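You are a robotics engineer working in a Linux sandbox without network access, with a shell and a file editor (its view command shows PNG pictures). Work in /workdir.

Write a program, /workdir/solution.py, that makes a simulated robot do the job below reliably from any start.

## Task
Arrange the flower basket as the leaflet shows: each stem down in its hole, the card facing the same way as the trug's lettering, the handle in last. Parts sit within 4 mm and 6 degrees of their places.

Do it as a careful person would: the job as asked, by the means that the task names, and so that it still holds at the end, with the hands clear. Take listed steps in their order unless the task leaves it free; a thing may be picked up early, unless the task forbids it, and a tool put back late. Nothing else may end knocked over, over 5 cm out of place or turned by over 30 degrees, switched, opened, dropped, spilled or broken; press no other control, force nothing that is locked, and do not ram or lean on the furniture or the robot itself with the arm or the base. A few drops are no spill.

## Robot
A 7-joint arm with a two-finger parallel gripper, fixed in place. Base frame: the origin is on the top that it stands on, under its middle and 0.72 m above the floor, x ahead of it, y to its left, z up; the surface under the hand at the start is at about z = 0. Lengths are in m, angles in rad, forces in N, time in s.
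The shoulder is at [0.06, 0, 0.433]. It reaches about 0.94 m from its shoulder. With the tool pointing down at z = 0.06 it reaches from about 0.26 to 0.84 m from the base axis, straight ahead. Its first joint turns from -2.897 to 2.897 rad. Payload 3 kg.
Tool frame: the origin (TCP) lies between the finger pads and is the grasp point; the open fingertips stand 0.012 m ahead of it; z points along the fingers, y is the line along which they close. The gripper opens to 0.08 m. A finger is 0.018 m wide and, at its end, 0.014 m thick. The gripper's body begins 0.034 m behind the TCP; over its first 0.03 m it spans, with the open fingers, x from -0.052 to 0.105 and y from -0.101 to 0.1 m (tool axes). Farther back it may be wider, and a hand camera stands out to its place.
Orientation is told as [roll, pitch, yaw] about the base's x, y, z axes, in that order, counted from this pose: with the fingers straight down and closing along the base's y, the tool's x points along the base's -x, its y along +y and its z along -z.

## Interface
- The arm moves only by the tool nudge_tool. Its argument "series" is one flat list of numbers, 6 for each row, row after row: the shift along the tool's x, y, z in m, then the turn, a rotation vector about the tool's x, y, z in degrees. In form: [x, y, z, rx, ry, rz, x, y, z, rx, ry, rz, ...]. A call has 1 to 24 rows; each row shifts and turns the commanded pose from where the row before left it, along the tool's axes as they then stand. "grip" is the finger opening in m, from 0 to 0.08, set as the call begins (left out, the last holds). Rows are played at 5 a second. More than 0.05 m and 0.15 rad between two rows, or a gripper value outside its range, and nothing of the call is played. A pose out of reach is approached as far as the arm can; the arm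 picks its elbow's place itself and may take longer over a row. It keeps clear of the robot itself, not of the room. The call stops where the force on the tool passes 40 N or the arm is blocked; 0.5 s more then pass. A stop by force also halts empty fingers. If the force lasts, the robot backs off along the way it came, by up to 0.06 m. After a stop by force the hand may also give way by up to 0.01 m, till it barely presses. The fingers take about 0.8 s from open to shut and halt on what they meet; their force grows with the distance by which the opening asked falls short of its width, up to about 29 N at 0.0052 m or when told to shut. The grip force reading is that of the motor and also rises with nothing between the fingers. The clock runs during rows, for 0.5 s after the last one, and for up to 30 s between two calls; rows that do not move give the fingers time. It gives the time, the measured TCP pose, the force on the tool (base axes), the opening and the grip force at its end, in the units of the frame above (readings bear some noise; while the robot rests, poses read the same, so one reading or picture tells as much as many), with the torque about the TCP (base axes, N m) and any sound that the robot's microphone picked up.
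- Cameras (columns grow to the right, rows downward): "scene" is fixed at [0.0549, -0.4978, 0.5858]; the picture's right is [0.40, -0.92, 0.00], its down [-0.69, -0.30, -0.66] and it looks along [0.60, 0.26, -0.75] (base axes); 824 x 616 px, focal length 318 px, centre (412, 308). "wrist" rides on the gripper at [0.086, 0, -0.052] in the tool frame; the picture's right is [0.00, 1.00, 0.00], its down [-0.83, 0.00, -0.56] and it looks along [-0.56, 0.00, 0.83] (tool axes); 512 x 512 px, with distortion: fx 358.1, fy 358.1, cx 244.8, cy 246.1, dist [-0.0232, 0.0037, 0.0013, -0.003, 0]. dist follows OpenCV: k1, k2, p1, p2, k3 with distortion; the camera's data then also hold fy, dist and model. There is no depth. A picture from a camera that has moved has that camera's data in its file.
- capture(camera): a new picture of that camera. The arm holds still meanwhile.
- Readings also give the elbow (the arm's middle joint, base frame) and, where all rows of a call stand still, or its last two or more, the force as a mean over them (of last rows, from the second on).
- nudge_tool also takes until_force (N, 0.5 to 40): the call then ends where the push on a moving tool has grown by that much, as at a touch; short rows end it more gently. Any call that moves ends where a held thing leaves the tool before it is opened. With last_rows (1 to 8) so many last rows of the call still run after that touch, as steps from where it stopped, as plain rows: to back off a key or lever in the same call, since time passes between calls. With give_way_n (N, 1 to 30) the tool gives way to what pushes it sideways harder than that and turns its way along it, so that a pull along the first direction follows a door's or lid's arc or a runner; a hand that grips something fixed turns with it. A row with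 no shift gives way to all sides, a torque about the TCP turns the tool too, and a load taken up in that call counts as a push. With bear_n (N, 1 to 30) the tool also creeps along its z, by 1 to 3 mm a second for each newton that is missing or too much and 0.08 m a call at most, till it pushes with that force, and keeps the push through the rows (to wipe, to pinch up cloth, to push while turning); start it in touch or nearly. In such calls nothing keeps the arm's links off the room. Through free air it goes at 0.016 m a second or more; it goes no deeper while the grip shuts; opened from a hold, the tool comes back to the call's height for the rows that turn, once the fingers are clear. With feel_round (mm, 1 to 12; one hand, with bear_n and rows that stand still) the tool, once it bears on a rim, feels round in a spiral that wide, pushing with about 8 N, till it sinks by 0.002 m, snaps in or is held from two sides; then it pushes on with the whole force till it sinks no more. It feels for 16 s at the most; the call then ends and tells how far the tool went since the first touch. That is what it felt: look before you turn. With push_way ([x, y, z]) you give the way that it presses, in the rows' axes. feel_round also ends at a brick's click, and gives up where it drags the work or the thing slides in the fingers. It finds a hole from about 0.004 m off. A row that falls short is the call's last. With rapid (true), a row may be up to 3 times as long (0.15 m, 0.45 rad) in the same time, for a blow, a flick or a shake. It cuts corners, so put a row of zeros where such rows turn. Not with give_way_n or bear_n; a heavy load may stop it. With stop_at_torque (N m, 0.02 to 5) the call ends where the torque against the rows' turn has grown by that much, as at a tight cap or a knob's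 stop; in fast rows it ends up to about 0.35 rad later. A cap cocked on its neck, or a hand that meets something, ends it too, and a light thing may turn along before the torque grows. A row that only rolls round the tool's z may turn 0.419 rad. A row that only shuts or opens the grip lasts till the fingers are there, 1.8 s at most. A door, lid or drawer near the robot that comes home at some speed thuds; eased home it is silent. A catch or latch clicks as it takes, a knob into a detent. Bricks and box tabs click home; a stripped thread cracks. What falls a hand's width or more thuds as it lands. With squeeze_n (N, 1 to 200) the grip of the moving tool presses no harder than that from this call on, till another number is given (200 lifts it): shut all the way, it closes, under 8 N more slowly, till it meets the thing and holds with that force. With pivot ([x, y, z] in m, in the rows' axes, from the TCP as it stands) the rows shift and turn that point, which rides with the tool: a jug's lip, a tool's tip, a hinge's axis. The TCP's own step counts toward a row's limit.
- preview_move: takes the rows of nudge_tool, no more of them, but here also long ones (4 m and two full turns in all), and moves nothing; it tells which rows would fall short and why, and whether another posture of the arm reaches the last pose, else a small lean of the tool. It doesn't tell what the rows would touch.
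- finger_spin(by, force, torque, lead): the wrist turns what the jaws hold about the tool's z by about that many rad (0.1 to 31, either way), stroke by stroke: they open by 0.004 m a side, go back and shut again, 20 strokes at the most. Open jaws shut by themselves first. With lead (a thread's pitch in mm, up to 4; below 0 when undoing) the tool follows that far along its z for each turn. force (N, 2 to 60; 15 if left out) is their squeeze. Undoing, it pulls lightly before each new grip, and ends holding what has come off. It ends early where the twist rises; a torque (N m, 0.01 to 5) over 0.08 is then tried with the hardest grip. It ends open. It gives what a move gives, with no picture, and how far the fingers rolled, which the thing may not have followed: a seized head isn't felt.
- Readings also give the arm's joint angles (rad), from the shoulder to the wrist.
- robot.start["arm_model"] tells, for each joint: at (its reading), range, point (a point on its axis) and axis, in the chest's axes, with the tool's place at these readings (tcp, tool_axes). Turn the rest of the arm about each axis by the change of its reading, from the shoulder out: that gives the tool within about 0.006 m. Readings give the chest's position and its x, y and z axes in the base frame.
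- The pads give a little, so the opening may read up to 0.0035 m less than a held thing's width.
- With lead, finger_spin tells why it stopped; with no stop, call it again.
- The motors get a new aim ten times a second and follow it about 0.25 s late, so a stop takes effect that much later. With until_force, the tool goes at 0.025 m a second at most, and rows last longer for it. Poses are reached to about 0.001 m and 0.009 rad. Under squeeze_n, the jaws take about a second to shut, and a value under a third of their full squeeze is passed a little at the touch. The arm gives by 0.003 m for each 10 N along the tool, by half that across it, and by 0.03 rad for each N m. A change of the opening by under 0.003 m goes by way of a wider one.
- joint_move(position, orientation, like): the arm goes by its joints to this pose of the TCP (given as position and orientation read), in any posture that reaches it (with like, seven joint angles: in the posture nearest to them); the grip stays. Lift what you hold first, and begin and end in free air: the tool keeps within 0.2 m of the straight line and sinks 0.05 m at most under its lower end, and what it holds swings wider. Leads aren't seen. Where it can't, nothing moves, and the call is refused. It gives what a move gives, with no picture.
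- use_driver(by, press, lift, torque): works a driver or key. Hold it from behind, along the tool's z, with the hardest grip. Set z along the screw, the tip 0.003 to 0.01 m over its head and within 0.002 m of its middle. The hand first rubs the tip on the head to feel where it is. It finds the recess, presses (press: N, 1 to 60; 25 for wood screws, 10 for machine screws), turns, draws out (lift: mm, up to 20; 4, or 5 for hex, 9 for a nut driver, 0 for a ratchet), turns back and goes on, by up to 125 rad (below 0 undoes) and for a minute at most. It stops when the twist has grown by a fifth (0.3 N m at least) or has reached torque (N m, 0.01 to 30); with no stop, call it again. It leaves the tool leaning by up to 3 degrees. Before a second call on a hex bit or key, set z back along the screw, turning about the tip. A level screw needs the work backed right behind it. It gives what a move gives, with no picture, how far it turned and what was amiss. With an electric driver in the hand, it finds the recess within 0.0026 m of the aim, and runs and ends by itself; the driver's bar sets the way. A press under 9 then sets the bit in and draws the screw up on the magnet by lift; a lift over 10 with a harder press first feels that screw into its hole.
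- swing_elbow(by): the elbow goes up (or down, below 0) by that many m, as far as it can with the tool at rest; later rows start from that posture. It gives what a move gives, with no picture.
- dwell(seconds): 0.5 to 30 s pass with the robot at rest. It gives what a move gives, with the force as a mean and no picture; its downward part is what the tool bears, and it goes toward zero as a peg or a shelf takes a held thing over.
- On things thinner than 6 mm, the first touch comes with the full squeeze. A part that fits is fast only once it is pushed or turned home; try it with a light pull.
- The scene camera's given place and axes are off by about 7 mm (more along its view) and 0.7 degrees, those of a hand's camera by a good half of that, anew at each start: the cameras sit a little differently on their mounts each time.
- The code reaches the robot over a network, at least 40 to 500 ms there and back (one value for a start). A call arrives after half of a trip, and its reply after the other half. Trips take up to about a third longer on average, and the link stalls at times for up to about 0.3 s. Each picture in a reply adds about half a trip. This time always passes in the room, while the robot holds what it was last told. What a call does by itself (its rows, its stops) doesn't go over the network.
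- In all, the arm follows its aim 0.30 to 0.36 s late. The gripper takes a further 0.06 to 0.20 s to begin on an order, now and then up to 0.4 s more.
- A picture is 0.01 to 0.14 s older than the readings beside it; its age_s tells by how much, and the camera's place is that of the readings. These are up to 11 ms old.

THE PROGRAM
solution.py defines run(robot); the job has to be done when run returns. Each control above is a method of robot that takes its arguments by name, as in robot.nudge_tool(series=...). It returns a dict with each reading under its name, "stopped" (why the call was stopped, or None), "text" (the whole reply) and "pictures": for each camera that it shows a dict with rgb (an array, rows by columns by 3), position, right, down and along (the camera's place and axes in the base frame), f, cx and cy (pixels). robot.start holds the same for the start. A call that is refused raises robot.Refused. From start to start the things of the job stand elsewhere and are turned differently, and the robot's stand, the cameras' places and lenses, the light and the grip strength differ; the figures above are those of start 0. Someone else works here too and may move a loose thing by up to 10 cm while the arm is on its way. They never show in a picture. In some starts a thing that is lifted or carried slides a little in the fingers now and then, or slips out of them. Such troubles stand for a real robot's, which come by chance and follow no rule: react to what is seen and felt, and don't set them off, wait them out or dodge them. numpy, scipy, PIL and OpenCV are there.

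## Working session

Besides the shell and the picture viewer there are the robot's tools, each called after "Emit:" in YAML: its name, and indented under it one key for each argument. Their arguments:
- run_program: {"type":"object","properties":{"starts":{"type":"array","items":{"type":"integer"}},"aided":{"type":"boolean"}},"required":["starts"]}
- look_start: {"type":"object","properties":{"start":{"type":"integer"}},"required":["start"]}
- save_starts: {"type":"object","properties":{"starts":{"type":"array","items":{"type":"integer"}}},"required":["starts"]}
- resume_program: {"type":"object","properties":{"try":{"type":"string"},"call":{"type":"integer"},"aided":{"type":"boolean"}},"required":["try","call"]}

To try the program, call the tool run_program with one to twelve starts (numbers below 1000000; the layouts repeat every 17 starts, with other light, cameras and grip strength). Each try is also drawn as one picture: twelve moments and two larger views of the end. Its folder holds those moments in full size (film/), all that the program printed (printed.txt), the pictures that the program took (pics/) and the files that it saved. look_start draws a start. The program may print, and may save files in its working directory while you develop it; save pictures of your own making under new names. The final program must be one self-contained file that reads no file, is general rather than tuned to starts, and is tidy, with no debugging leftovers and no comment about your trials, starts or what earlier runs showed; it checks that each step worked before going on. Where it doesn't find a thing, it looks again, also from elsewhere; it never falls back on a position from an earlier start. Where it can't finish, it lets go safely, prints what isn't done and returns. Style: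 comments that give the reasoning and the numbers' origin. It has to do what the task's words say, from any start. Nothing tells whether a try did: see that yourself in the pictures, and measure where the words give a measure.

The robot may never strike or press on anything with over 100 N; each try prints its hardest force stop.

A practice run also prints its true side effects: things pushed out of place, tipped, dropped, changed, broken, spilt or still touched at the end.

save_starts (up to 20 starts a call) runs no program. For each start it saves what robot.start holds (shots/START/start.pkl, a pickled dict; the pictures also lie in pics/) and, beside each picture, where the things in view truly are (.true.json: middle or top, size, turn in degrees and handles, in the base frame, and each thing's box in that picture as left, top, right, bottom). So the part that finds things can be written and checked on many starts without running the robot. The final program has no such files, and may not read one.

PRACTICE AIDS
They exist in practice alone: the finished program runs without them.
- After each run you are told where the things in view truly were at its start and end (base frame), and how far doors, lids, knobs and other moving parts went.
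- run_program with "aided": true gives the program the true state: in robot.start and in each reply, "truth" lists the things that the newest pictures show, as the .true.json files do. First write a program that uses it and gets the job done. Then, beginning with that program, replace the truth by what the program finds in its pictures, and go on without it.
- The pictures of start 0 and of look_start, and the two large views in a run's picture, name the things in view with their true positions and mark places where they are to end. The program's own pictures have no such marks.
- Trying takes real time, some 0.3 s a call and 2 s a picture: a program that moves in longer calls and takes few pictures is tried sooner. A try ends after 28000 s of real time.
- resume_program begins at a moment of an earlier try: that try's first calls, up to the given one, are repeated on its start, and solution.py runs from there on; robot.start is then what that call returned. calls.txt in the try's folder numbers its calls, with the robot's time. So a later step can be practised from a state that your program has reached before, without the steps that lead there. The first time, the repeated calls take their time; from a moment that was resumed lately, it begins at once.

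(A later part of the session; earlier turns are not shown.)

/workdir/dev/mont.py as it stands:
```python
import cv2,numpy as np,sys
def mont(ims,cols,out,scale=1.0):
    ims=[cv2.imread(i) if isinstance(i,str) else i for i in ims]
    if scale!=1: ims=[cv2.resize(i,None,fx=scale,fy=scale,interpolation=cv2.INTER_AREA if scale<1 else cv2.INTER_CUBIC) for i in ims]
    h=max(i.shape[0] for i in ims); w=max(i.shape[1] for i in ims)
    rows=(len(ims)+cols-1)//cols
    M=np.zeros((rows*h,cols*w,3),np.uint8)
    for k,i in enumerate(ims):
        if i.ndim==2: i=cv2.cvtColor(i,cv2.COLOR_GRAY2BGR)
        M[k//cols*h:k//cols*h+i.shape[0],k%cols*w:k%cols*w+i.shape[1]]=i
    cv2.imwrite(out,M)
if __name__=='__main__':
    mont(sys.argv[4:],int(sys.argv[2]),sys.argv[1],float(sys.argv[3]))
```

```bash
cd /workdir; cat parts/65_things.py parts/70_fit.py; cat dev/x_log.py
```

```text
# ---------------------------------------------------------------------------------------------
# The things of the job. Their measures were taken from calibrated pictures of the hand's camera.
# ---------------------------------------------------------------------------------------------

# A convex piece of one colour; its outline is checked every spacing m and counts by trust.
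Part = namedtuple("Part", "colour points spacing trust", defaults=(0.004, 1.0))


@dataclass(eq=False)
class Kind:
    name: str
    parts: list        # what a fit sees
    shape: Shape       # what the hand keeps off
    marks: list        # for a search: each a colour, points that have it, and points that do not
    anchor: tuple      # where a search begins: colours, point, and radius (None: stands flat)
    turns: np.ndarray  # the orientations that a search tries
    end_on: tuple = (1, 0, 0)  # how badly it shows from along each of its axes
    writing: tuple = None      # half length, -y and z of its line of writing
    drum: tuple = None         # a flower's head: from z, to z, radius


@dataclass(eq=False)
class Thing:
    kind: Kind
    frame: np.ndarray

    def shape(self, frame=None):
        frame = self.frame if frame is None else frame
        boxes, balls = self.kind.shape
        return Shape([(frame @ own, half) for own, half in boxes], carry_balls(frame, balls))

    def balls(self, tool):
        """The thing as balls in a tool's axes; each box is filled with them."""
        balls = [self.kind.shape.balls[::2]]
        for frame, half in self.kind.shape.boxes:
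            radius = np.clip(half.min(), 0.003, 0.01)
            inner = lattice(*[np.linspace(-each, each, int(1.2 * each / radius) + 2)
                              for each in np.maximum(half - radius, 0)])
            balls.append(np.column_stack([carry(frame, inner), np.full(len(inner), radius)]))
        return carry_balls(inverse(tool) @ self.frame, np.concatenate(balls))

    @property
    def upright(self):
        return self.frame[2, 2] > 0.7

    @property
    def anchor(self):
        return carry(self.frame, self.kind.anchor[1])

    @property
    def points(self):
        return carry(self.frame, np.concatenate([part.points for part in self.kind.parts]))

    @property
    def middle(self):
        return (self.points.min(0) + self.points.max(0)) / 2


def lattice(xs, ys, zs):
    return np.array(list(itertools.product(*map(np.atleast_1d, (xs, ys, zs)))), float)


def corners(low, high, bevel=0.0):
    middle, half = np.add(low, high) / 2, np.subtract(high, low) / 2
    insets = bevel * (1 - np.eye(3)) if bevel else np.zeros((1, 3))
    return (middle + lattice(*[(-1, 1)] * 3) * (half - insets[:, None])).reshape(-1, 3)


def lathe(*profile, count=20):
    """Rings round the z axis, each given as (z, radius) in mm."""
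    ring = heading(np.arange(count) * 2 * np.pi / count)
    return np.concatenate([z * UP + radius * ring for z, radius in profile]) / 1000


def tube(start, end, radius):
    first, second = across(unit(np.subtract(end, start)))
    ring = lathe((0, 1000 * radius), count=12)[:, :2] @ np.array([first, second])
    return np.concatenate([start + ring, end + ring])


def stem(length):
    """A flower's stem or the card's pick: 3.9 mm thick, with a round tip."""
    return lathe((0.4, 1), (2, 1.95), (length, 1.95), count=12)


def rim(half_x, half_y, z):
    """Points round a rectangle."""
    return np.concatenate([lattice(half_x * np.linspace(-0.85, 0.85, 5), (-half_y, half_y), z),
                           lattice((-half_x, half_x), half_y * np.linspace(-0.7, 0.7, 3), z)])


def solid(*spans):
    return [box(np.eye(4), low, high) for low, high in spans]


def yaws(step, whole=360):
    return spin(np.radians(np.arange(0, whole, step))[:, None] * UP)


def leaning(step):
    """The ways in which a flat thing may stand, lie, or lean on something."""
    return np.concatenate([yaws(step, 180)] + [yaws(step) @ spin((tilt, 0, 0)) for tilt in np.radians((25, 48, 70, 90))])


STEM = 0.002

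# The trug: origin under its middle, x along it, the lettering on its -y side.
TRUG_SPAN = (-0.1255, -0.0375, 0), (0.1255, 0.0375, 0.05)
TRUG = Kind("trug", [Part("blue", corners(*TRUG_SPAN))], Shape(solid(TRUG_SPAN)),
            [("blue", rim(0.118, 0.031, 0.048), rim(0.15, 0.062, 0.04))],
            (("blue", "green"), (0, 0, 0.045), None), yaws(6, 180), writing=(0.05, 0.0375, 0.026))
TRUG_FLOOR = 0.012

# The brick: origin under its middle, x along it; five holes in each of two rows.
BRICK_SPAN = (-0.1, -0.027, 0), (0.1, 0.027, 0.058)
BRICK = Kind("brick", [Part("green", corners(*BRICK_SPAN, 0.0012))], Shape(solid(BRICK_SPAN)),
             [("green", rim(0.092, 0.02, 0.05), rim(0.125, 0.052, 0.045))],
             (("green",), (0, 0, 0.05), None), yaws(6, 180))
BRICK_TOP, HOLE_PITCH, HOLE_ROW, HOLE_DEPTH = 0.058, 0.04, 0.016, 0.028

# The two boards: origin under the middle; the flowers' one has three rails, the other three blocks.
BOARD_TOP = 0.008
BOARD_SPAN = (-0.145, -0.1, 0), (0.145, 0.1, BOARD_TOP)
RAILS = [((-half, y - 0.012, 0), (half, y + 0.012, 0.034))
         for half, y in ((0.117, -0.06), (0.117, 0.01), (0.062, 0.075))]
BLOCKS = [((x - 0.013, y - 0.013, 0), (x + 0.013, y + 0.013, 0.036))
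          for x, y in ((-0.113, 0.07), (0.113, 0.07), (0, 0.023))]
RACK, BOARD = (Kind(name, [Part("wood", corners(*BOARD_SPAN), 0.008)], Shape(solid(BOARD_SPAN, *on_it)),
                    [("wood", rim(0.135, 0.09, 0.008), rim(0.165, 0.12, 0.008))],
                    (("wood", "green"), (0, 0, 0.008), None), yaws(6, 180))
               for name, on_it in (("flower board", RAILS), ("handle board", BLOCKS)))

# The leaflet: origin under the middle of its front foot, y toward the wall. It leans back.
LEAFLET_LEAN, LEAFLET_HALF, LEAFLET_HEIGHT, LEAFLET_DEPTH = 0.468, 0.21, 0.297, 0.193
SHEET, _ALONG = pose(rotation=spin((-LEAFLET_LEAN, 0, 0))), np.linspace(-0.2, 0.2, 12)
LEAFLET = Kind(
    "leaflet", [Part("pale", carry(SHEET, lattice((-LEAFLET_HALF, LEAFLET_HALF), 0, (0, LEAFLET_HEIGHT))), 0.008)],
    Shape([box(SHEET, (-LEAFLET_HALF, -0.003, 0), (LEAFLET_HALF, 0.1, LEAFLET_HEIGHT + 0.003))]),
    [("pale", carry(SHEET, lattice(_ALONG, 0, 0.01)), lattice(_ALONG, -0.015, 0)),
     *[("pale", *(carry(SHEET, lattice(side * x, 0, (0.015, 0.035, 0.055, 0.075))) for x in (0.198, 0.235)))
       for side in (-1, 1)]],
    (("pale",), (0, 0.006, 0.012), None), yaws(2))

# The handle: origin between the tips of its legs, x along its bar, z up.
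LEG_X, BAR_Z, CANE, WRAP, WRAP_HALF, BEND = 0.113, 0.195, 0.005, 0.007, 0.036, 0.06
_ANGLES = np.linspace(0, np.pi / 2, 5)
_HALF_ARCH = np.array([(LEG_X, 0, 0.028), (LEG_X, 0, 0.08), *np.column_stack(
    [LEG_X - BEND + BEND * np.cos(_ANGLES), 0 * _ANGLES, BAR_Z - BEND + BEND * np.sin(_ANGLES)]),
    (WRAP_HALF, 0, BAR_Z)])
CANES = [(a * (side, 1, 1), b * (side, 1, 1)) for side in (-1, 1) for a, b in zip(_HALF_ARCH, _HALF_ARCH[1:])]
TIPS = [(np.array((x, 0, 0)), np.array((x, 0, 0.028))) for x in (-LEG_X, LEG_X)]
_WRAP = (-WRAP_HALF, 0, BAR_Z), (WRAP_HALF, 0, BAR_Z)
HANDLE = Kind(
    "handle", [Part("purple", tube(*_WRAP, WRAP), 0.002)] + [Part("wood", tube(a, b, CANE)) for a, b in CANES],
    Shape(balls=np.concatenate([rod(*_WRAP, WRAP)] + [rod(a, b, CANE + 0.001) for a, b in CANES + TIPS])),
    [("purple", lattice(np.linspace(-0.03, 0.03, 7), 0, BAR_Z),
      np.concatenate([lattice((-0.048, 0.048), 0, BAR_Z), lattice(0, (-0.02, 0.02), BAR_Z)])),
     ("wood", np.array([(a + b) / 2 for a, b in CANES]), lattice((-0.14, 0.14), 0, (0.1, 0.17)))],
    (("purple",), (0, 0, BAR_Z), 0.018), leaning(3), end_on=(1.5, 0, 1.5))

# The card: origin at the tip of its pick, z up, the print on its -y side.
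CARD_SPAN = (-0.02, -0.0026, 0.0455), (0.02, 0, 0.074)
CARD = Kind(
    "card", [Part("card", corners(*CARD_SPAN), 0.002), Part("wood", stem(45.5), 0.003)],
    Shape(solid(CARD_SPAN), rod((0, 0, STEM), (0, 0, 0.045), STEM)),
    [("card", lattice((-0.016, -0.009, 0.009, 0.016), -0.0013, (0.048, 0.06, 0.07)),
      np.concatenate([lattice((-0.028, 0.028), 0, (0.05, 0.068)), lattice((-0.012, 0.012), 0, (0.034, 0.084))])),
     ("wood", lattice(0, 0, (0.01, 0.02, 0.03, 0.038)), np.zeros((0, 3)))],
    (("card",), (0, 0, 0.06), 0.017), leaning(6), end_on=(1.5, 0, 2), writing=(0.016, 0.0026, 0.053))

# Flowers: origin at the stem's tip, z toward the head. A search tries 1500 even directions.
_RISE = np.linspace(-0.9999, 0.9999, 1500)
_AXES = heading(np.arange(1500) * 2.39996) * np.sqrt(1 - _RISE[:, None] ** 2) + _RISE[:, None] * UP
ANY_AXIS = spin(unit(np.cross(UP, _AXES)) * np.arccos(_RISE)[:, None])


def flower(name, colours, calyx, head, drum):
    """A flower from the (z, radius) profiles of its calyx and its head, in mm. To the touch the
    head is a drum, given as (from z, to z, radius)."""
    neck, (widest, radius) = calyx[0][0], max(head, key=lambda ring: ring[1])
    middle = (head[0][0] + head[-1][0]) / 2
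    parts = [Part("green", stem(neck), 0.002),
             Part(colours[0], lathe(*head), 0.002, 0.15), Part("green", lathe(*calyx), 0.002, 0.15)]
    along = np.linspace(3, calyx[-1][0], 12)
    inner = [(z, 0.7 * r) for z, r in head[1:] if r > 0.6 * radius]
    marks = [(colours[0], lathe(*inner, count=6), lathe((widest, 1.4 * radius + 6), count=8)),
             ("green", lattice(0, 0, along / 1000), lathe((along[3], 12), (along[6], 12), count=5))]
    balls = [rod((0, 0, STEM), (0, 0, neck / 1000), STEM)]
    low, high, wide = drum
    for z, r in calyx + [(z, wide) for z in np.linspace(low + 3, high - 3, (high - low) // 6)]:
        ring = lathe((z, max(r - 3, 0)), count=int(max(1, 1.3 * (r - 3))))
        balls.append(np.column_stack([ring, np.full(len(ring), 0.003)]))
    return Kind(name, parts, Shape(balls=np.concatenate(balls)), marks,
                (colours, (0, 0, middle / 1000), max(radius, 14) / 1000), ANY_AXIS, end_on=(0, 0, 2),
                drum=np.array(drum) / 1000)


_ROSE = ([(46.5, 4), (51, 7)], [(52.5, 8), (56, 12), (60, 14.5), (66, 14), (69.5, 10.3), (71, 4)],
         (54, 72, 15))
RED_ROSE, PINK_ROSE = flower("red rose", ("red",), *_ROSE), flower("pink rose", ("pink",), *_ROSE)
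DAISY = flower("daisy", ("pale", "yellow"), [(86.5, 4.5), (93, 7)],
               [(94, 5), (97, 13), (102, 19.5), (105, 18)], (95, 108, 20))
SUNFLOWER = flower("sunflower", ("yellow",), [(120.5, 4.5), (127, 7)],
                   [(128, 7), (131, 17), (136, 26.3), (138.5, 25)], (129, 142, 27))
LAVENDER = flower("lavender", ("purple",), [(87, 2.1), (89, 2.1)],
                  [(89, 3), (93, 7.4), (103, 7.1), (112, 6.7), (121, 6.1), (130, 5.3), (138, 4.6),
                   (142.5, 2.5)], (90, 145, 7))
ROSES = (RED_ROSE, PINK_ROSE)


def lying(kind, point, yaw, floor=0.0, tip_floor=0.0):
    """A flower that lies with its head at a point and its stem trailing behind a heading; its x
    points down. With no floor for the tip it balances level on its head, as roses do."""
    low, high, radius = kind.drum
    rise = 0 if tip_floor is None else np.arctan((floor + radius - tip_floor - STEM) / (low - STEM))
    rotation = spin(yaw * UP) @ spin((0, np.pi / 2 - rise, 0))
    head = (point[0], point[1], floor + radius * np.cos(rise) + (high - low) / 2 * np.sin(rise))
    return pose(head, rotation) @ pose((0, 0, -(low + high) / 2))


# ---------------------------------------------------------------------------------------------
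# Fitting a thing's outline to pictures.
# ---------------------------------------------------------------------------------------------


def outline(parts, frame, picture):
    """Points along the outline of a thing as a picture sees it, each with a second point a
    little farther along, and with the index of its part."""
    hulls, found = [], []
    for index, part in enumerate(parts):
        points = carry(frame, part.points)
        local = (points - picture.eye) @ picture.frame[:3, :3]
        if local[:, 2].min() < 0.008:
            continue
        plane = local[:, :2] / local[:, 2:]
        order = cv2.convexHull(plane.astype(np.float32), returnPoints=False)[:, 0]
        ring = np.append(order, order[0])
        sides = np.diff(plane[ring], axis=0)
        outward = unit(sides[:, ::-1] * (1, -1))
        hulls.append((outward, (outward * plane[order]).sum(1)))
        steps = np.diff(points[ring], axis=0)
        run = np.concatenate([[0], np.cumsum(norm(steps))])
        at = np.arange(part.spacing / 2, run[-1], part.spacing)
        side = np.searchsorted(run, at) - 1
        along = unit(steps)[side]
        found.append((points[order][side] + along * (at - run[side])[:, None], along, index))
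    result = [(np.zeros((0, 3)), np.zeros((0, 3)), np.zeros(0, int))]
    for own, (points, along, index) in enumerate(found):
        local = (points - picture.eye) @ picture.frame[:3, :3]
        free = np.ones(len(points), bool)
        for outward, limits in hulls[:own] + hulls[own + 1:]:
            free &= (local[:, :2] / local[:, 2:] @ outward.T - limits).max(1) > 0.5 / picture.focal
        result.append((points[free], points[free] + 0.001 * along[free], np.full(free.sum(), index)))
    return [np.concatenate(column) for column in zip(*result)]


def edges(parts, frame, picture, reach, screens):
    """Looks across a thing's outline, by reach m or 2 pixels at least, for where its colour ends.
    Gives the outline's points, how fast each one's pixel goes outward as the point moves
    (pixels a metre), how far out the edge lies (pixels), and how sure that is (0: no edge, below
    0: behind one of the screens)."""
    points, ahead, which = outline(parts, frame, picture)
    pixels = picture.pixels(points)
    seen = picture.shows(pixels)
    points, pixels, which = points[seen], pixels[seen], which[seen]
    if not len(points):
        return points, points, np.zeros(0), np.zeros(0)
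    along = unit(picture.pixels(ahead[seen]) - pixels)
    outward = along[:, ::-1] * (1, -1)
    slopes = (picture.pixels(points[:, None] + 1e-4 * np.eye(3)) - pixels[:, None]) @ outward[..., None]
    span = np.clip(reach * picture.scale(points), 2, 30)[:, None]
    steps = np.arange(-np.ceil(span.max()) - 4, np.ceil(span.max()) + 4.1, 0.5)
    lines = pixels[:, None] + steps[:, None] * outward[:, None]
    fit = np.zeros(lines.shape[:2])
    for index in np.unique(which):
        own = which == index
        fit[own] = picture.sample(picture.mask(parts[index].colour), lines[own])
        if parts[index].colour == "card":
            # In the shade it is hardly paler than the board, so it is also told by being of one
            # shade all round, and unlike what is behind it. Grain changes a shade by about 5 %.
            shades = np.log(picture.sample(picture.rgb, lines[own]) + 0.02)
            like_face = ramp(-norm(shades - np.median(shades[:, :4], (0, 1))), -0.15, 0.1)
            fit[own] = np.maximum(fit[own], like_face) * ramp(norm(shades - shades[:, -4:].mean(1)[:, None]), 0.15, 0.1)
    drop = ndimage.correlate1d(fit, np.array([1, 1, 1, 1, 1, 0, -1, -1, -1, -1, -1]) / 5)
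    drop *= (np.abs(steps) <= span) & ndimage.minimum_filter1d(picture.shows(lines), 9)
    best = (drop * (1 - 0.4 * (steps / span) ** 2)).argmax(1)
    # The colour's end is only good to a pixel; the steepest change near it is good to a fifth.
    strip = sum(picture.sample(picture.rgb, lines + shift * along[:, None]) for shift in (-1, 0, 1))
    change = (ndimage.gaussian_filter1d(np.sqrt(strip), 1.2, axis=1, order=1) ** 2).sum(-1)
    offset = steps[best]
    for width in (1.5, 1.0, 1.0):
        near = change * np.exp(-0.5 * ((steps - offset[:, None]) / width) ** 2) + 1e-12
        offset = near @ steps / near.sum(1)
    sure = ramp(drop[np.arange(len(best)), best], 0.45, 0.4)
    sure[screens.hides(picture.eye[None], points)[0]] = -1
    return points, slopes[..., 0] / 1e-4, offset, sure * np.array([part.trust for part in parts])[which]


def nudged(frame, step):
    return frame @ pose(step[:3], spin(step[3:]))


# A thing, its pictures, how far its pose may be off along and about the axes of a pivot that is
# given in its own frame, and the obstacles that may hide parts of it.
Fit = namedtuple("Fit", "thing pictures doubts pivot screens", defaults=(np.eye(4), Obstacles([])))
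# The share of a thing's outline in view that was found, and the share of all that is in view.
Match = namedtuple("Match", "found in_view")
# How far from an outline its edges are looked for, round by round.
REACHES = (0.012, 0.008, 0.005, 0.003, 0.002, 0.001, 0.001)
# The doubts of a thing that stands flat at a known height, and of one that may lie any way.
FLAT, LOOSE = (0.02, 0.02, 1e-5, 1e-5, 1e-5, 0.2), (0.01, 0.01, 0.01, 0.15, 0.15, 0.15)


def fit_outlines(jobs, reaches, camera=None):
    """Moves things, and if a camera is given its mounting error too, till outlines and edges
    agree. Returns a Match for each."""
    # The data sheet's figures for a hand's camera: 4 mm and 0.4 degrees.
    doubts = [job.doubts for job in jobs] + [(0.004,) * 3 + (0.007,) * 3] * (camera is not None)
    firmness, moved = 1 / np.concatenate(doubts) ** 2, np.zeros(6 * len(doubts))
    for reach in reaches:
        rows, offsets, sures, spans, owners = [np.zeros((0, len(moved)))], [], [], [], []
        for index, (thing, pictures, _, pivot, screens) in enumerate(jobs):
            for picture in pictures:
                points, slopes, offset, sure = edges(thing.kind.parts, thing.frame, picture, reach, screens)
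                row = np.zeros((len(points), len(doubts), 6))
                riders = [(index, thing.frame @ pivot, 1)] + [(-1, picture.frame, -1)] * (camera is not None)
                for slot, frame, sign in riders:
                    turning = np.cross(points - frame[:3, 3], slopes)
                    row[:, slot] = sign * np.hstack([slopes @ frame[:3, :3], turning @ frame[:3, :3]])
                rows.append(row.reshape(len(points), len(moved)))
                offsets += list(offset)
                sures += list(sure)
                spans += list(np.maximum(reach * picture.scale(points), 2))
                owners += [index] * len(points)
        rows, offsets, sures, spans, owners = np.concatenate(rows), *map(np.array, (offsets, sures, spans, owners))
        step = np.zeros_like(moved)
        for share in (0.6, 0.45, 0.3, 0.3):  # edges far from the others' consensus count less and less
            # Neighbouring edges err alike, so six of them count as one that is good to a pixel.
            weights = np.maximum(sures, 0) / 6 / (1 + ((offsets - rows @ step) / (share * spans)) ** 2) ** 2
            step = np.linalg.solve(rows.T * weights @ rows + np.diag(firmness),
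                                   rows.T * weights @ offsets - firmness * moved)
        moved += step
        for job, own in zip(jobs, step.reshape(-1, 6)):
            job.thing.frame = nudged(job.thing.frame @ job.pivot, own) @ inverse(job.pivot)
        if camera is not None:
            camera.error = nudged(camera.error, step[-6:])
    agree = (sures > 0) & (np.abs(offsets - rows @ step) < 0.7 * spans)
    counts = [[each[owners == index].sum() for each in (agree, sures >= 0, sures < 2)] for index in range(len(jobs))]
    return [Match(found / max(shown, 12), shown / max(total, 1)) for found, shown, total in counts]


# ---- development only ----
import pickle as _pickle, time as _time, traceback as _tb
np.set_printoptions(suppress=True,precision=4,linewidth=200)
_LOG=open('log.txt','w'); _S=dict(t=0.0,truth=[],calls=0,pics=[],cap=1750)
_MID={'trug':(0,0,.025),'brick':(0,0,.029),'flower board':(0,0,.017),'handle board':(0,0,.018),'leaflet':(0,.0965,.133),'handle':(0,0,.101),'card':(0,0,.037),'red rose':(0,0,.036),'pink rose':(0,0,.036),'daisy':(0,0,.054),'sunflower':(0,0,.071),'lavender':(0,0,.0725)}
_KEY={'handle':'cane','red rose':'red ch','pink rose':'pink ch','daisy':'daisy','sunflower':'sunfl','lavender':'lavender'}
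def _vs(th):
    n=th.kind.name; c=carry(th.frame,_MID[n]); L=[t for t in _S['truth'] if _KEY.get(n,n) in t['name']]
    s='<%s %s z%s'%(n,np.round(c,3),np.round(th.frame[:3,2],2))
    if L:
        t=min(L,key=lambda t:norm(c-t['centre'])); e=1000*(c-t['centre'])
        s+=' err%s'%np.round(e,1) if norm(e)<40 else ' FALSE?'
        s+=' dtilt%.0f'%(np.degrees(np.arccos(np.clip(th.frame[2,2],-1,1)))-t.get('tilt',0))
        if n in('trug','brick','card','handle','leaflet') or 'board' in n: s+=' dyaw%.1f'%((np.degrees(yaw_of(th.frame))-t['yaw']+180)%360-180)
    return s+'>'
def note(*words):
    def f(w):
        if isinstance(w,Thing): return _vs(w)
        if isinstance(w,(float,np.floating)): return '%.3g'%w
        return str(w)
    print('[%d|%.0f|%.0f]'%(_S['calls'],_S['t'],_time.process_time()),*map(f,words),file=_LOG,flush=True)
class _Spy:
    def __init__(s,robot): s.r=robot; s.Refused=robot.Refused; s.start=robot.start; s._take(robot.start)
    def _take(s,o):
        _S['t']=o.get('time',_S['t']) or _S['t']
        new=o.get('truth') or []
        names=[t['name'] for t in new]
        old=[u for u in _S['truth'] if u['name'] not in names or ('chenille' in u['name'] and 'sunfl' not in u['name'] and names.count(u['name'])<2 and all(t['name']!=u['name'] or norm(np.subtract(t['centre'],u['centre']))>0.004 for t in new))]
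        _S['truth']=list(new)+old[:40]
    def __getattr__(s,name):
        def call(**k):
            _S['calls']+=1
            if _S['t']>_S['cap'] or _time.process_time()>1500: _S['cap']+=40; raise Trouble('dev cap')
            try: o=getattr(s.r,name)(**k)
            except s.r.Refused as e:
                note('REFUSED',name,str(e)[:150],{a:np.round(b,3) for a,b in k.items() if a!='series'}); raise
            s._take(o)
            if name=='joint_move' and np.abs(np.subtract(o['joint angles'],k['like'])).max()>0.15: note('  POSTURE off',np.round(np.subtract(o['joint angles'],k['like']),2))
            if o.get('stopped'): note('  stopped',name,str(o['stopped'])[:90],o.get('wrist_force'))
            if o.get('sound') or 'thud' in o.get('text',''): note('  SOUND',[l for l in o.get('text','').split('\n') if 'thud' in l or 'sound' in l])
            return o
        return call
_snap=Eyes.shoot
def _snap2(self):
    p=_snap(self); p.call=_S['calls']; _S['pics'].append(dict(call=p.call,tool=self.arm.tool,width=self.arm.width,joints=self.arm.joints,truth=_S['truth'],held=self.held)); return p
Eyes.shoot=_snap2
def _dump(world,name):
    _pickle.dump(dict(things=[(t.kind.name,t.frame) for t in world.things],walls=tuple(world.walls),error=world.eyes.wrist.error,balance=world.eyes.wrist.balance,pics=_S['pics'],truth=_S['truth'],joints=world.arm.joints,call=_S['calls']),open(name,'wb'))
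```

```bash
cd /workdir; cat tmp/d54.py; echo ------; cat tmp/d52.py; echo ------; cat dev/lib.py | head -80; echo -----; cat dev/t_dry.py; cat dev/lg.sh
```

```text
exec(open('dev/lib.py').read())
def why(arm,j,ob,dirs,L=0.14):
    T=arm.chain.forward(j[None])[0]; print('at',T[:3,3],T[:3,2],'gaps',ob.hand_gap(T[None],hand_boxes(arm.width)),ob.load_gap(T[None],arm.load),arm.body_gap(j[None],ob))
    for d in dirs:
        way=np.concatenate([T[None],straight(T,shifted(T,L*unit(d)),0.015,0.08)]); q=j[None]; n=0
        for t in way:
            a,g=arm.chain.solve(q,t[None],3)
            if not g[0] or np.abs(a-q).max()>0.45: break
            q=a; n+=1
        print(np.round(d,2),n,len(way),q[0].round(2),(a-q)[0].round(2),np.round(gap_between(arm.chain.forward(a)[0],t),4),ob.hand_gap(way,hand_boxes(arm.width)).min().round(3),ob.load_gap(way,arm.load).round(3)[[0,1,2,-1]])
for run,j,held in (('019_start54',[-0.574,0.379,0.12,2.805,0.394,-0.009,0.735],1),('019_start54',[ 1.11,0.531,-0.984,2.915,2.105,0.269,-0.773],1),('019_start60',[-1.801,0.452,0.74,2.988,1.112,-0.429,0.384],0),('019_start57',[-1.813,-0.48,0.391,2.457,-2.197,-0.536,1.983],0)):
    w=rworld(run,'end.pkl'); arm=w.arm; j=np.array(j)
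    if held:
        w.things=[t for t in w.things if t.kind is not BRICK]; arm.width=arm.opening=0.054; arm.load=Thing(BRICK,inverse(HOLDS[BRICK][0].tool)).balls(np.eye(4))
    ob=w.obstacles(); T=arm.chain.forward(j[None])[0]
    print(run,[(e.length,e.joints.round(2)) for e in arm.exits(j,T,ob)])
    why(arm,j,ob,[UP,UP+0.5*unit(T[:3,3]*(1,1,0)),-T[:3,2]])
------
exec(open('dev/lib.py').read())
run='019_start52'
P,W=wpics(run); w=rworld(run,'end.pkl'); arm=w.arm
p=P[275]; th=held_thing(p,CARD); grasp=inverse(th.frame)@p.tool
w.things=[t for t in w.things if t.kind is not CARD]
b=Basket(w); ob=w.obstacles(); arm.joints=p.joints
goals,costs=b.goals(STEPS[1])
tools,tight=setting(goals,grasp,0.04,ob); print(tight,tools[0])
J,good=arm.chain.postures(tools,arm.joints)
for j,g in zip(J[0],good[0]):
    if not g: print('bad',j); continue
    stops=[shifted(tools[0],HOVER*UP),tools[0],backed(tools[0],0.04)]
    out=[]
    for e in stops[::2]:
        way=np.concatenate([stops[1][None],straight(stops[1],e,0.02,0.1)]); T=arm.chain.track(j,way)
        out.append(None if T is None else (np.round(T[-1],2),round(arm.body_gap(T,ob).min(),4)))
    print(np.round(j,2),round(arm.chain.strain(j),2),round(arm.body_gap(j[None],ob)[0],4),out)
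cv2.imwrite('tmp/v1.png',topmap(w.things,(0.35,0),0.4,600,extra=[handshape(tools[0],0.04)]))
------
import glob,pickle,json,sys,os,time
sys.path.insert(0,'/workdir/dev')
from mont import mont
for f in sorted(glob.glob('/workdir/parts/*.py')): exec(compile(open(f).read(),f,'exec'))
np.set_printoptions(suppress=True,linewidth=200,precision=4)
def blank_fingers(picture, tool, width):
    for middle, half, _ in zip(*hand_boxes(width, body=False)): picture.blank(carry(tool, corners(middle - half, middle + half)))
def start_of(i): return pickle.load(open(f'/workdir/shots/{i}/start.pkl','rb'))
DATA={int(d.split('start')[1].split('/')[0]):d for d in sorted(glob.glob('/workdir/runs/00[89]_start*/data.pkl'))}
def load(i):
    S=pickle.load(open(DATA[i],'rb')); w=Camera(); pics=[]; T=[]
    for s in S:
        s['data']['rgb']=cv2.imdecode(s['data']['rgb'],1)
        if s['cam']=='wrist':
            p=Picture(s['data'],w); p.tool=s['tool']; p.width=s['width']; p.tag=s['tag']; p.joints=s['joints']; blank_fingers(p,p.tool,p.width); pics.append(p)
        for t in s['truth']:
            if not any(t['name']==u['name'] and norm(np.subtract(t['centre'],u['centre']))<0.004 for u in T): T.append(t)
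    return pics,T
def tframe(T,name):
    t=[t for t in T if name in t['name']][0]; return flat_pose(*t['centre'][:2],np.radians(t['yaw']),t['foot_top_z'][0])
def bgr(p): return np.ascontiguousarray(p.rgb[...,::-1])
def crop(im,c,r,z=1):
    M=np.array([[z,0,r*z-c[0]*z],[0,z,r*z-c[1]*z]],float); return cv2.warpAffine(im,M,(int(2*r*z),int(2*r*z)),flags=cv2.INTER_CUBIC)
def cload(i):
    pics,T=load(i); pics[0].camera.error=pickle.load(open('/workdir/dev/cal.pkl','rb'))[i]; return pics,T
def rect(p,frame,u,v,xr,yr,res,grid=0.01,gain=1.0):
    """plane through frame's origin spanned by local axes u,v"""
    X,Y=np.meshgrid(np.arange(xr[0],xr[1],res),np.arange(yr[1],yr[0],-res))
    P=carry(frame,X[...,None]*np.array(u,float)+Y[...,None]*np.array(v,float))
    im=cv2.remap(bgr(p),p.pixels(P).astype(np.float32),None,cv2.INTER_CUBIC)
    im=np.clip(im*gain,0,255).astype(np.uint8)
    if grid:
        for x in np.arange(np.ceil(xr[0]/grid),xr[1]/grid):
            c=int(round((x*grid-xr[0])/res)); cv2.line(im,(c,0),(c,5),(0,255,255))
            if x%2==0: cv2.putText(im,'%d'%round(x*grid*1000),(c-10,15),0,0.3,(0,255,255))
            for y in np.arange(np.ceil(yr[0]/grid),yr[1]/grid):
                r=int(round((yr[1]-y*grid)/res)); im[min(r,im.shape[0]-1),min(c,im.shape[1]-1)]=(0,255,255)
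        for y in np.arange(np.ceil(yr[0]/grid),yr[1]/grid):
            r=int(round((yr[1]-y*grid)/res)); cv2.line(im,(0,r),(5,r),(0,255,255))
            if y%2==0: cv2.putText(im,'%d'%round(y*grid*1000),(6,r+3),0,0.3,(0,255,255))
    return im
KN={'trug':TRUG,'brick':BRICK,'flower board':RACK,'handle board':BOARD,'leaflet':LEAFLET,'cane':HANDLE,'card':CARD,'red':RED_ROSE,'pink':PINK_ROSE,'daisy':DAISY,'sunfl':SUNFLOWER,'laven':LAVENDER}
MID={'trug':(0,0,.025),'brick':(0,0,.029),'flower board':(0,0,.017),'handle board':(0,0,.018),'leaflet':(0,.0965,.133),'cane':(0,0,.101),'card':(0,0,.037),'red':(0,0,.036),'pink':(0,0,.036),'daisy':(0,0,.054),'sunfl':(0,0,.071),'laven':(0,0,.0725)}
def terr(T,n,th):
    c=carry(th.frame,MID[n]); L=[t for t in T if n in t['name'] or ('board' in n and 'board' in t['name'])]
    if not L: return None,None
    t=min(L,key=lambda t:norm(c-t['centre'])); return c-t['centre'],t
PAL={'blue':(255,100,0),'green':(0,200,0),'wood':(40,90,140),'yellow':(0,255,255),'purple':(255,0,160),'pink':(200,150,255),'red':(0,0,255),'pale':(255,255,255)}
def maskim(p):
    im=np.zeros(p.rgb.shape,np.float32)
    for k,c in PAL.items():
        m=p.mask(k)[...,None]/255.; im=im*(1-m)+m*np.array(c)
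    return (im*(p.clear[...,None]>0)).astype(np.uint8)
def draw(im,p,th,col=(0,255,255)):
    pts,_,_=outline(th.kind.parts,th.frame,p)
    for x,y in p.pixels(pts):
        if 0<=x<im.shape[1]-1 and 0<=y<im.shape[0]-1: im[int(round(y)),int(round(x))]=col
    return im
KINDS={k.name:k for k in KN.values()}
def rload(d,name='world.pkl'):
    d=d if '/' in d else '/workdir/runs/'+d
    W=pickle.load(open(d+'/'+name,'rb')); cam=Camera(); cam.error=W['error']; cam.balance=W['balance']; pics=[]
    files=sorted(glob.glob(d+'/pics/*_wrist.png'),key=lambda f:int(os.path.basename(f).split('_')[0]))
    for m,f in zip(W['pics'],files[1:]):
        j=json.load(open(f[:-3]+'json')); j['rgb']=cv2.imread(f)[...,::-1]
        p=Picture(j,cam); p.__dict__.update(m); blank_fingers(p,p.tool,p.width); pics.append(p)
    W['things']=[Thing(KINDS[n],f) for n,f in W['things']]
    return pics,W
def zoom(p,th,size=250,margin=1.25,mask=False,gain=1.0,col=(0,255,255),pts=None):
    px=p.pixels(th.points if pts is None else pts); c=(px.min(0)+px.max(0))/2; r=min(max((px.max(0)-px.min(0)).max()/2*margin,15),300); z=size/2/r
    M=np.array([[z,0,size/2-c[0]*z],[0,z,size/2-c[1]*z]]); im=cv2.warpAffine(maskim(p) if mask else np.clip(bgr(p)*gain,0,255).astype(np.uint8),M,(size,size),flags=cv2.INTER_CUBIC)
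    q=p.pixels(outline(th.kind.parts,th.frame,p)[0])@M[:,:2].T+M[:,2]
    for x,y in q: cv2.circle(im,(int(round(x)),int(round(y))),0,col,-1)
    cv2.putText(im,str(getattr(p,'call','')),(2,12),0,0.4,(255,255,255))
    return im
class FakeEyes: pass
def rworld(run,name='world.pkl'):
    pics,W=rload(run,name); st=start_of(int(run.split('start')[1])%17)
    class R: start=st
    arm=Arm(R); arm.joints=W['joints']; arm.tool=arm.aim=arm.chain.forward(arm.joints[None])[0]
-----
# kinematic dry run: no pictures, no contacts
exec(open('/workdir/dev/t_map.py').read())
import traceback
exec(open('/workdir/dev/x_run.py').read().split('def _key')[0])
RNG=np.random.default_rng(1)
class Fake:
    class Refused(Exception): pass
    def __init__(s,k):
        s.start=start_of(k); s.chain=Chain(s.start); s.q=np.array(s.start['joint angles']); s.w=0.08; s.t=0; s.calls=0; s.pics=0
        a=Arm(s); s.T=a.tool; s.q=s.chain.solve(s.q[None],s.T[None],10)[0][0]; d=s.start['pictures']['wrist']; s.d=d
        s.mount=inverse(s.T)@pose(d['position'],np.column_stack([d['right'],d['down'],d['along']])); s.expect=0.01
    def out(s,stopped=None):
        s.calls+=1
        return {'position':s.T[:3,3],'orientation':Rotation.from_matrix(s.T[:3,:3]@TOOL_DOWN).as_euler('xyz'),'joint angles':s.q,'grip_width':s.w,'wrist_force':[0,0,0],'stopped':stopped}
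    def nudge_tool(s,series,grip=None,**k):
        R=np.reshape(series,(-1,6)); assert 1<=len(R)<=24 and norm(R[:,:3]).max()<=0.05 and np.radians(norm(R[:,3:])).max()<=0.15
        if grip is not None: s.w=grip if grip>0 else s.expect
        s.t+=0.8
        for r in R:
            T=s.T@pose(r[:3],spin(np.radians(r[3:]))); q,ok=s.chain.solve(s.q[None],T[None],8); s.t+=max(0.2,norm(r[:3])/0.025*('until_force' in k))
            if not ok[0]: print('   SHORT',T[:3,3]); return s.out('short')
            s.T,s.q=T,q[0]
        return s.out()
    def joint_move(s,position,orientation,like):
        if '-r' in sys.argv and (max(s.q[3],like[3])>2.62 or min(s.T[2,3],position[2])<0.12 or RNG.random()<0.05): print('   REFUSE',s.q.round(2),np.round(like,2)); raise s.Refused('x')
        s.T=pose(position,Rotation.from_euler('xyz',orientation).as_matrix()@TOOL_DOWN); s.t+=1.5+np.abs(s.q-like).max()*1.3; s.q=np.array(like); return s.out()
    def capture(s,camera):
        F=s.T@s.mount; s.pics+=1; s.t+=0.3
        return {'pictures':{'wrist':dict(s.d,position=F[:3,3],right=F[:3,0],down=F[:3,1],along=F[:3,2])}}
V='-v' in sys.argv
def note(*w):
    if V or w[0] in('LAY ANEW','MISHAP','no route'): print('  [%.0f|%.0f]'%(R.t,time.process_time()-T0),*[('<%s %s>'%(x.kind.name,x.anchor.round(3)) if isinstance(x,Thing) else '%.3g'%x if isinstance(x,float) else x) for x in w],flush=True)
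World.stays=lambda s,t,p:True
World.confirm=lambda s,t:bool(s.near_views(t))
Hand._gauge=lambda s,*p:bool(s.eyes.snap())
_pick=Hand.pick
def pick(s,thing,hold,move): R.expect=hold.width*0.8; return _pick(s,thing,hold,move)
Hand.pick=pick
if __name__=='__main__' and 't_dry' in sys.argv[0]:
  for k in [a for a in sys.argv[1:] if a[0]!='-']:
    w=pw(RUNS[int(k)]); R=Fake(int(k)); T0=time.process_time(); job=Job(R); job.world.things=w.things; job.world.walls=w.walls; job.world.unseen=0.08
    print('LAYOUT',k)
    try: job.build()
    except Exception: traceback.print_exc()
    print('END',k,'undone',len(job.basket.undone()),'t %.0f cpu %.0f calls %d pics %d'%(R.t,time.process_time()-T0,R.calls,R.pics),flush=True)
#!/bin/bash
# condensed log
grep -v "START\|FINAL\|guesses\|sweep\|gauge other" runs/$1/log.txt | sed -E 's/ z\[[^]]*\]//g; s/(stays) <[^>]*> /\1 /; s/(gauge) <[^>]*> /\1 /; s/  +/ /g; s/; the commanded po//; s/stopped nudge_tool stopped in/stop/; s/the force on the tool changed by as much as was asked/touch/' | cut -c1-${2:-200}
```

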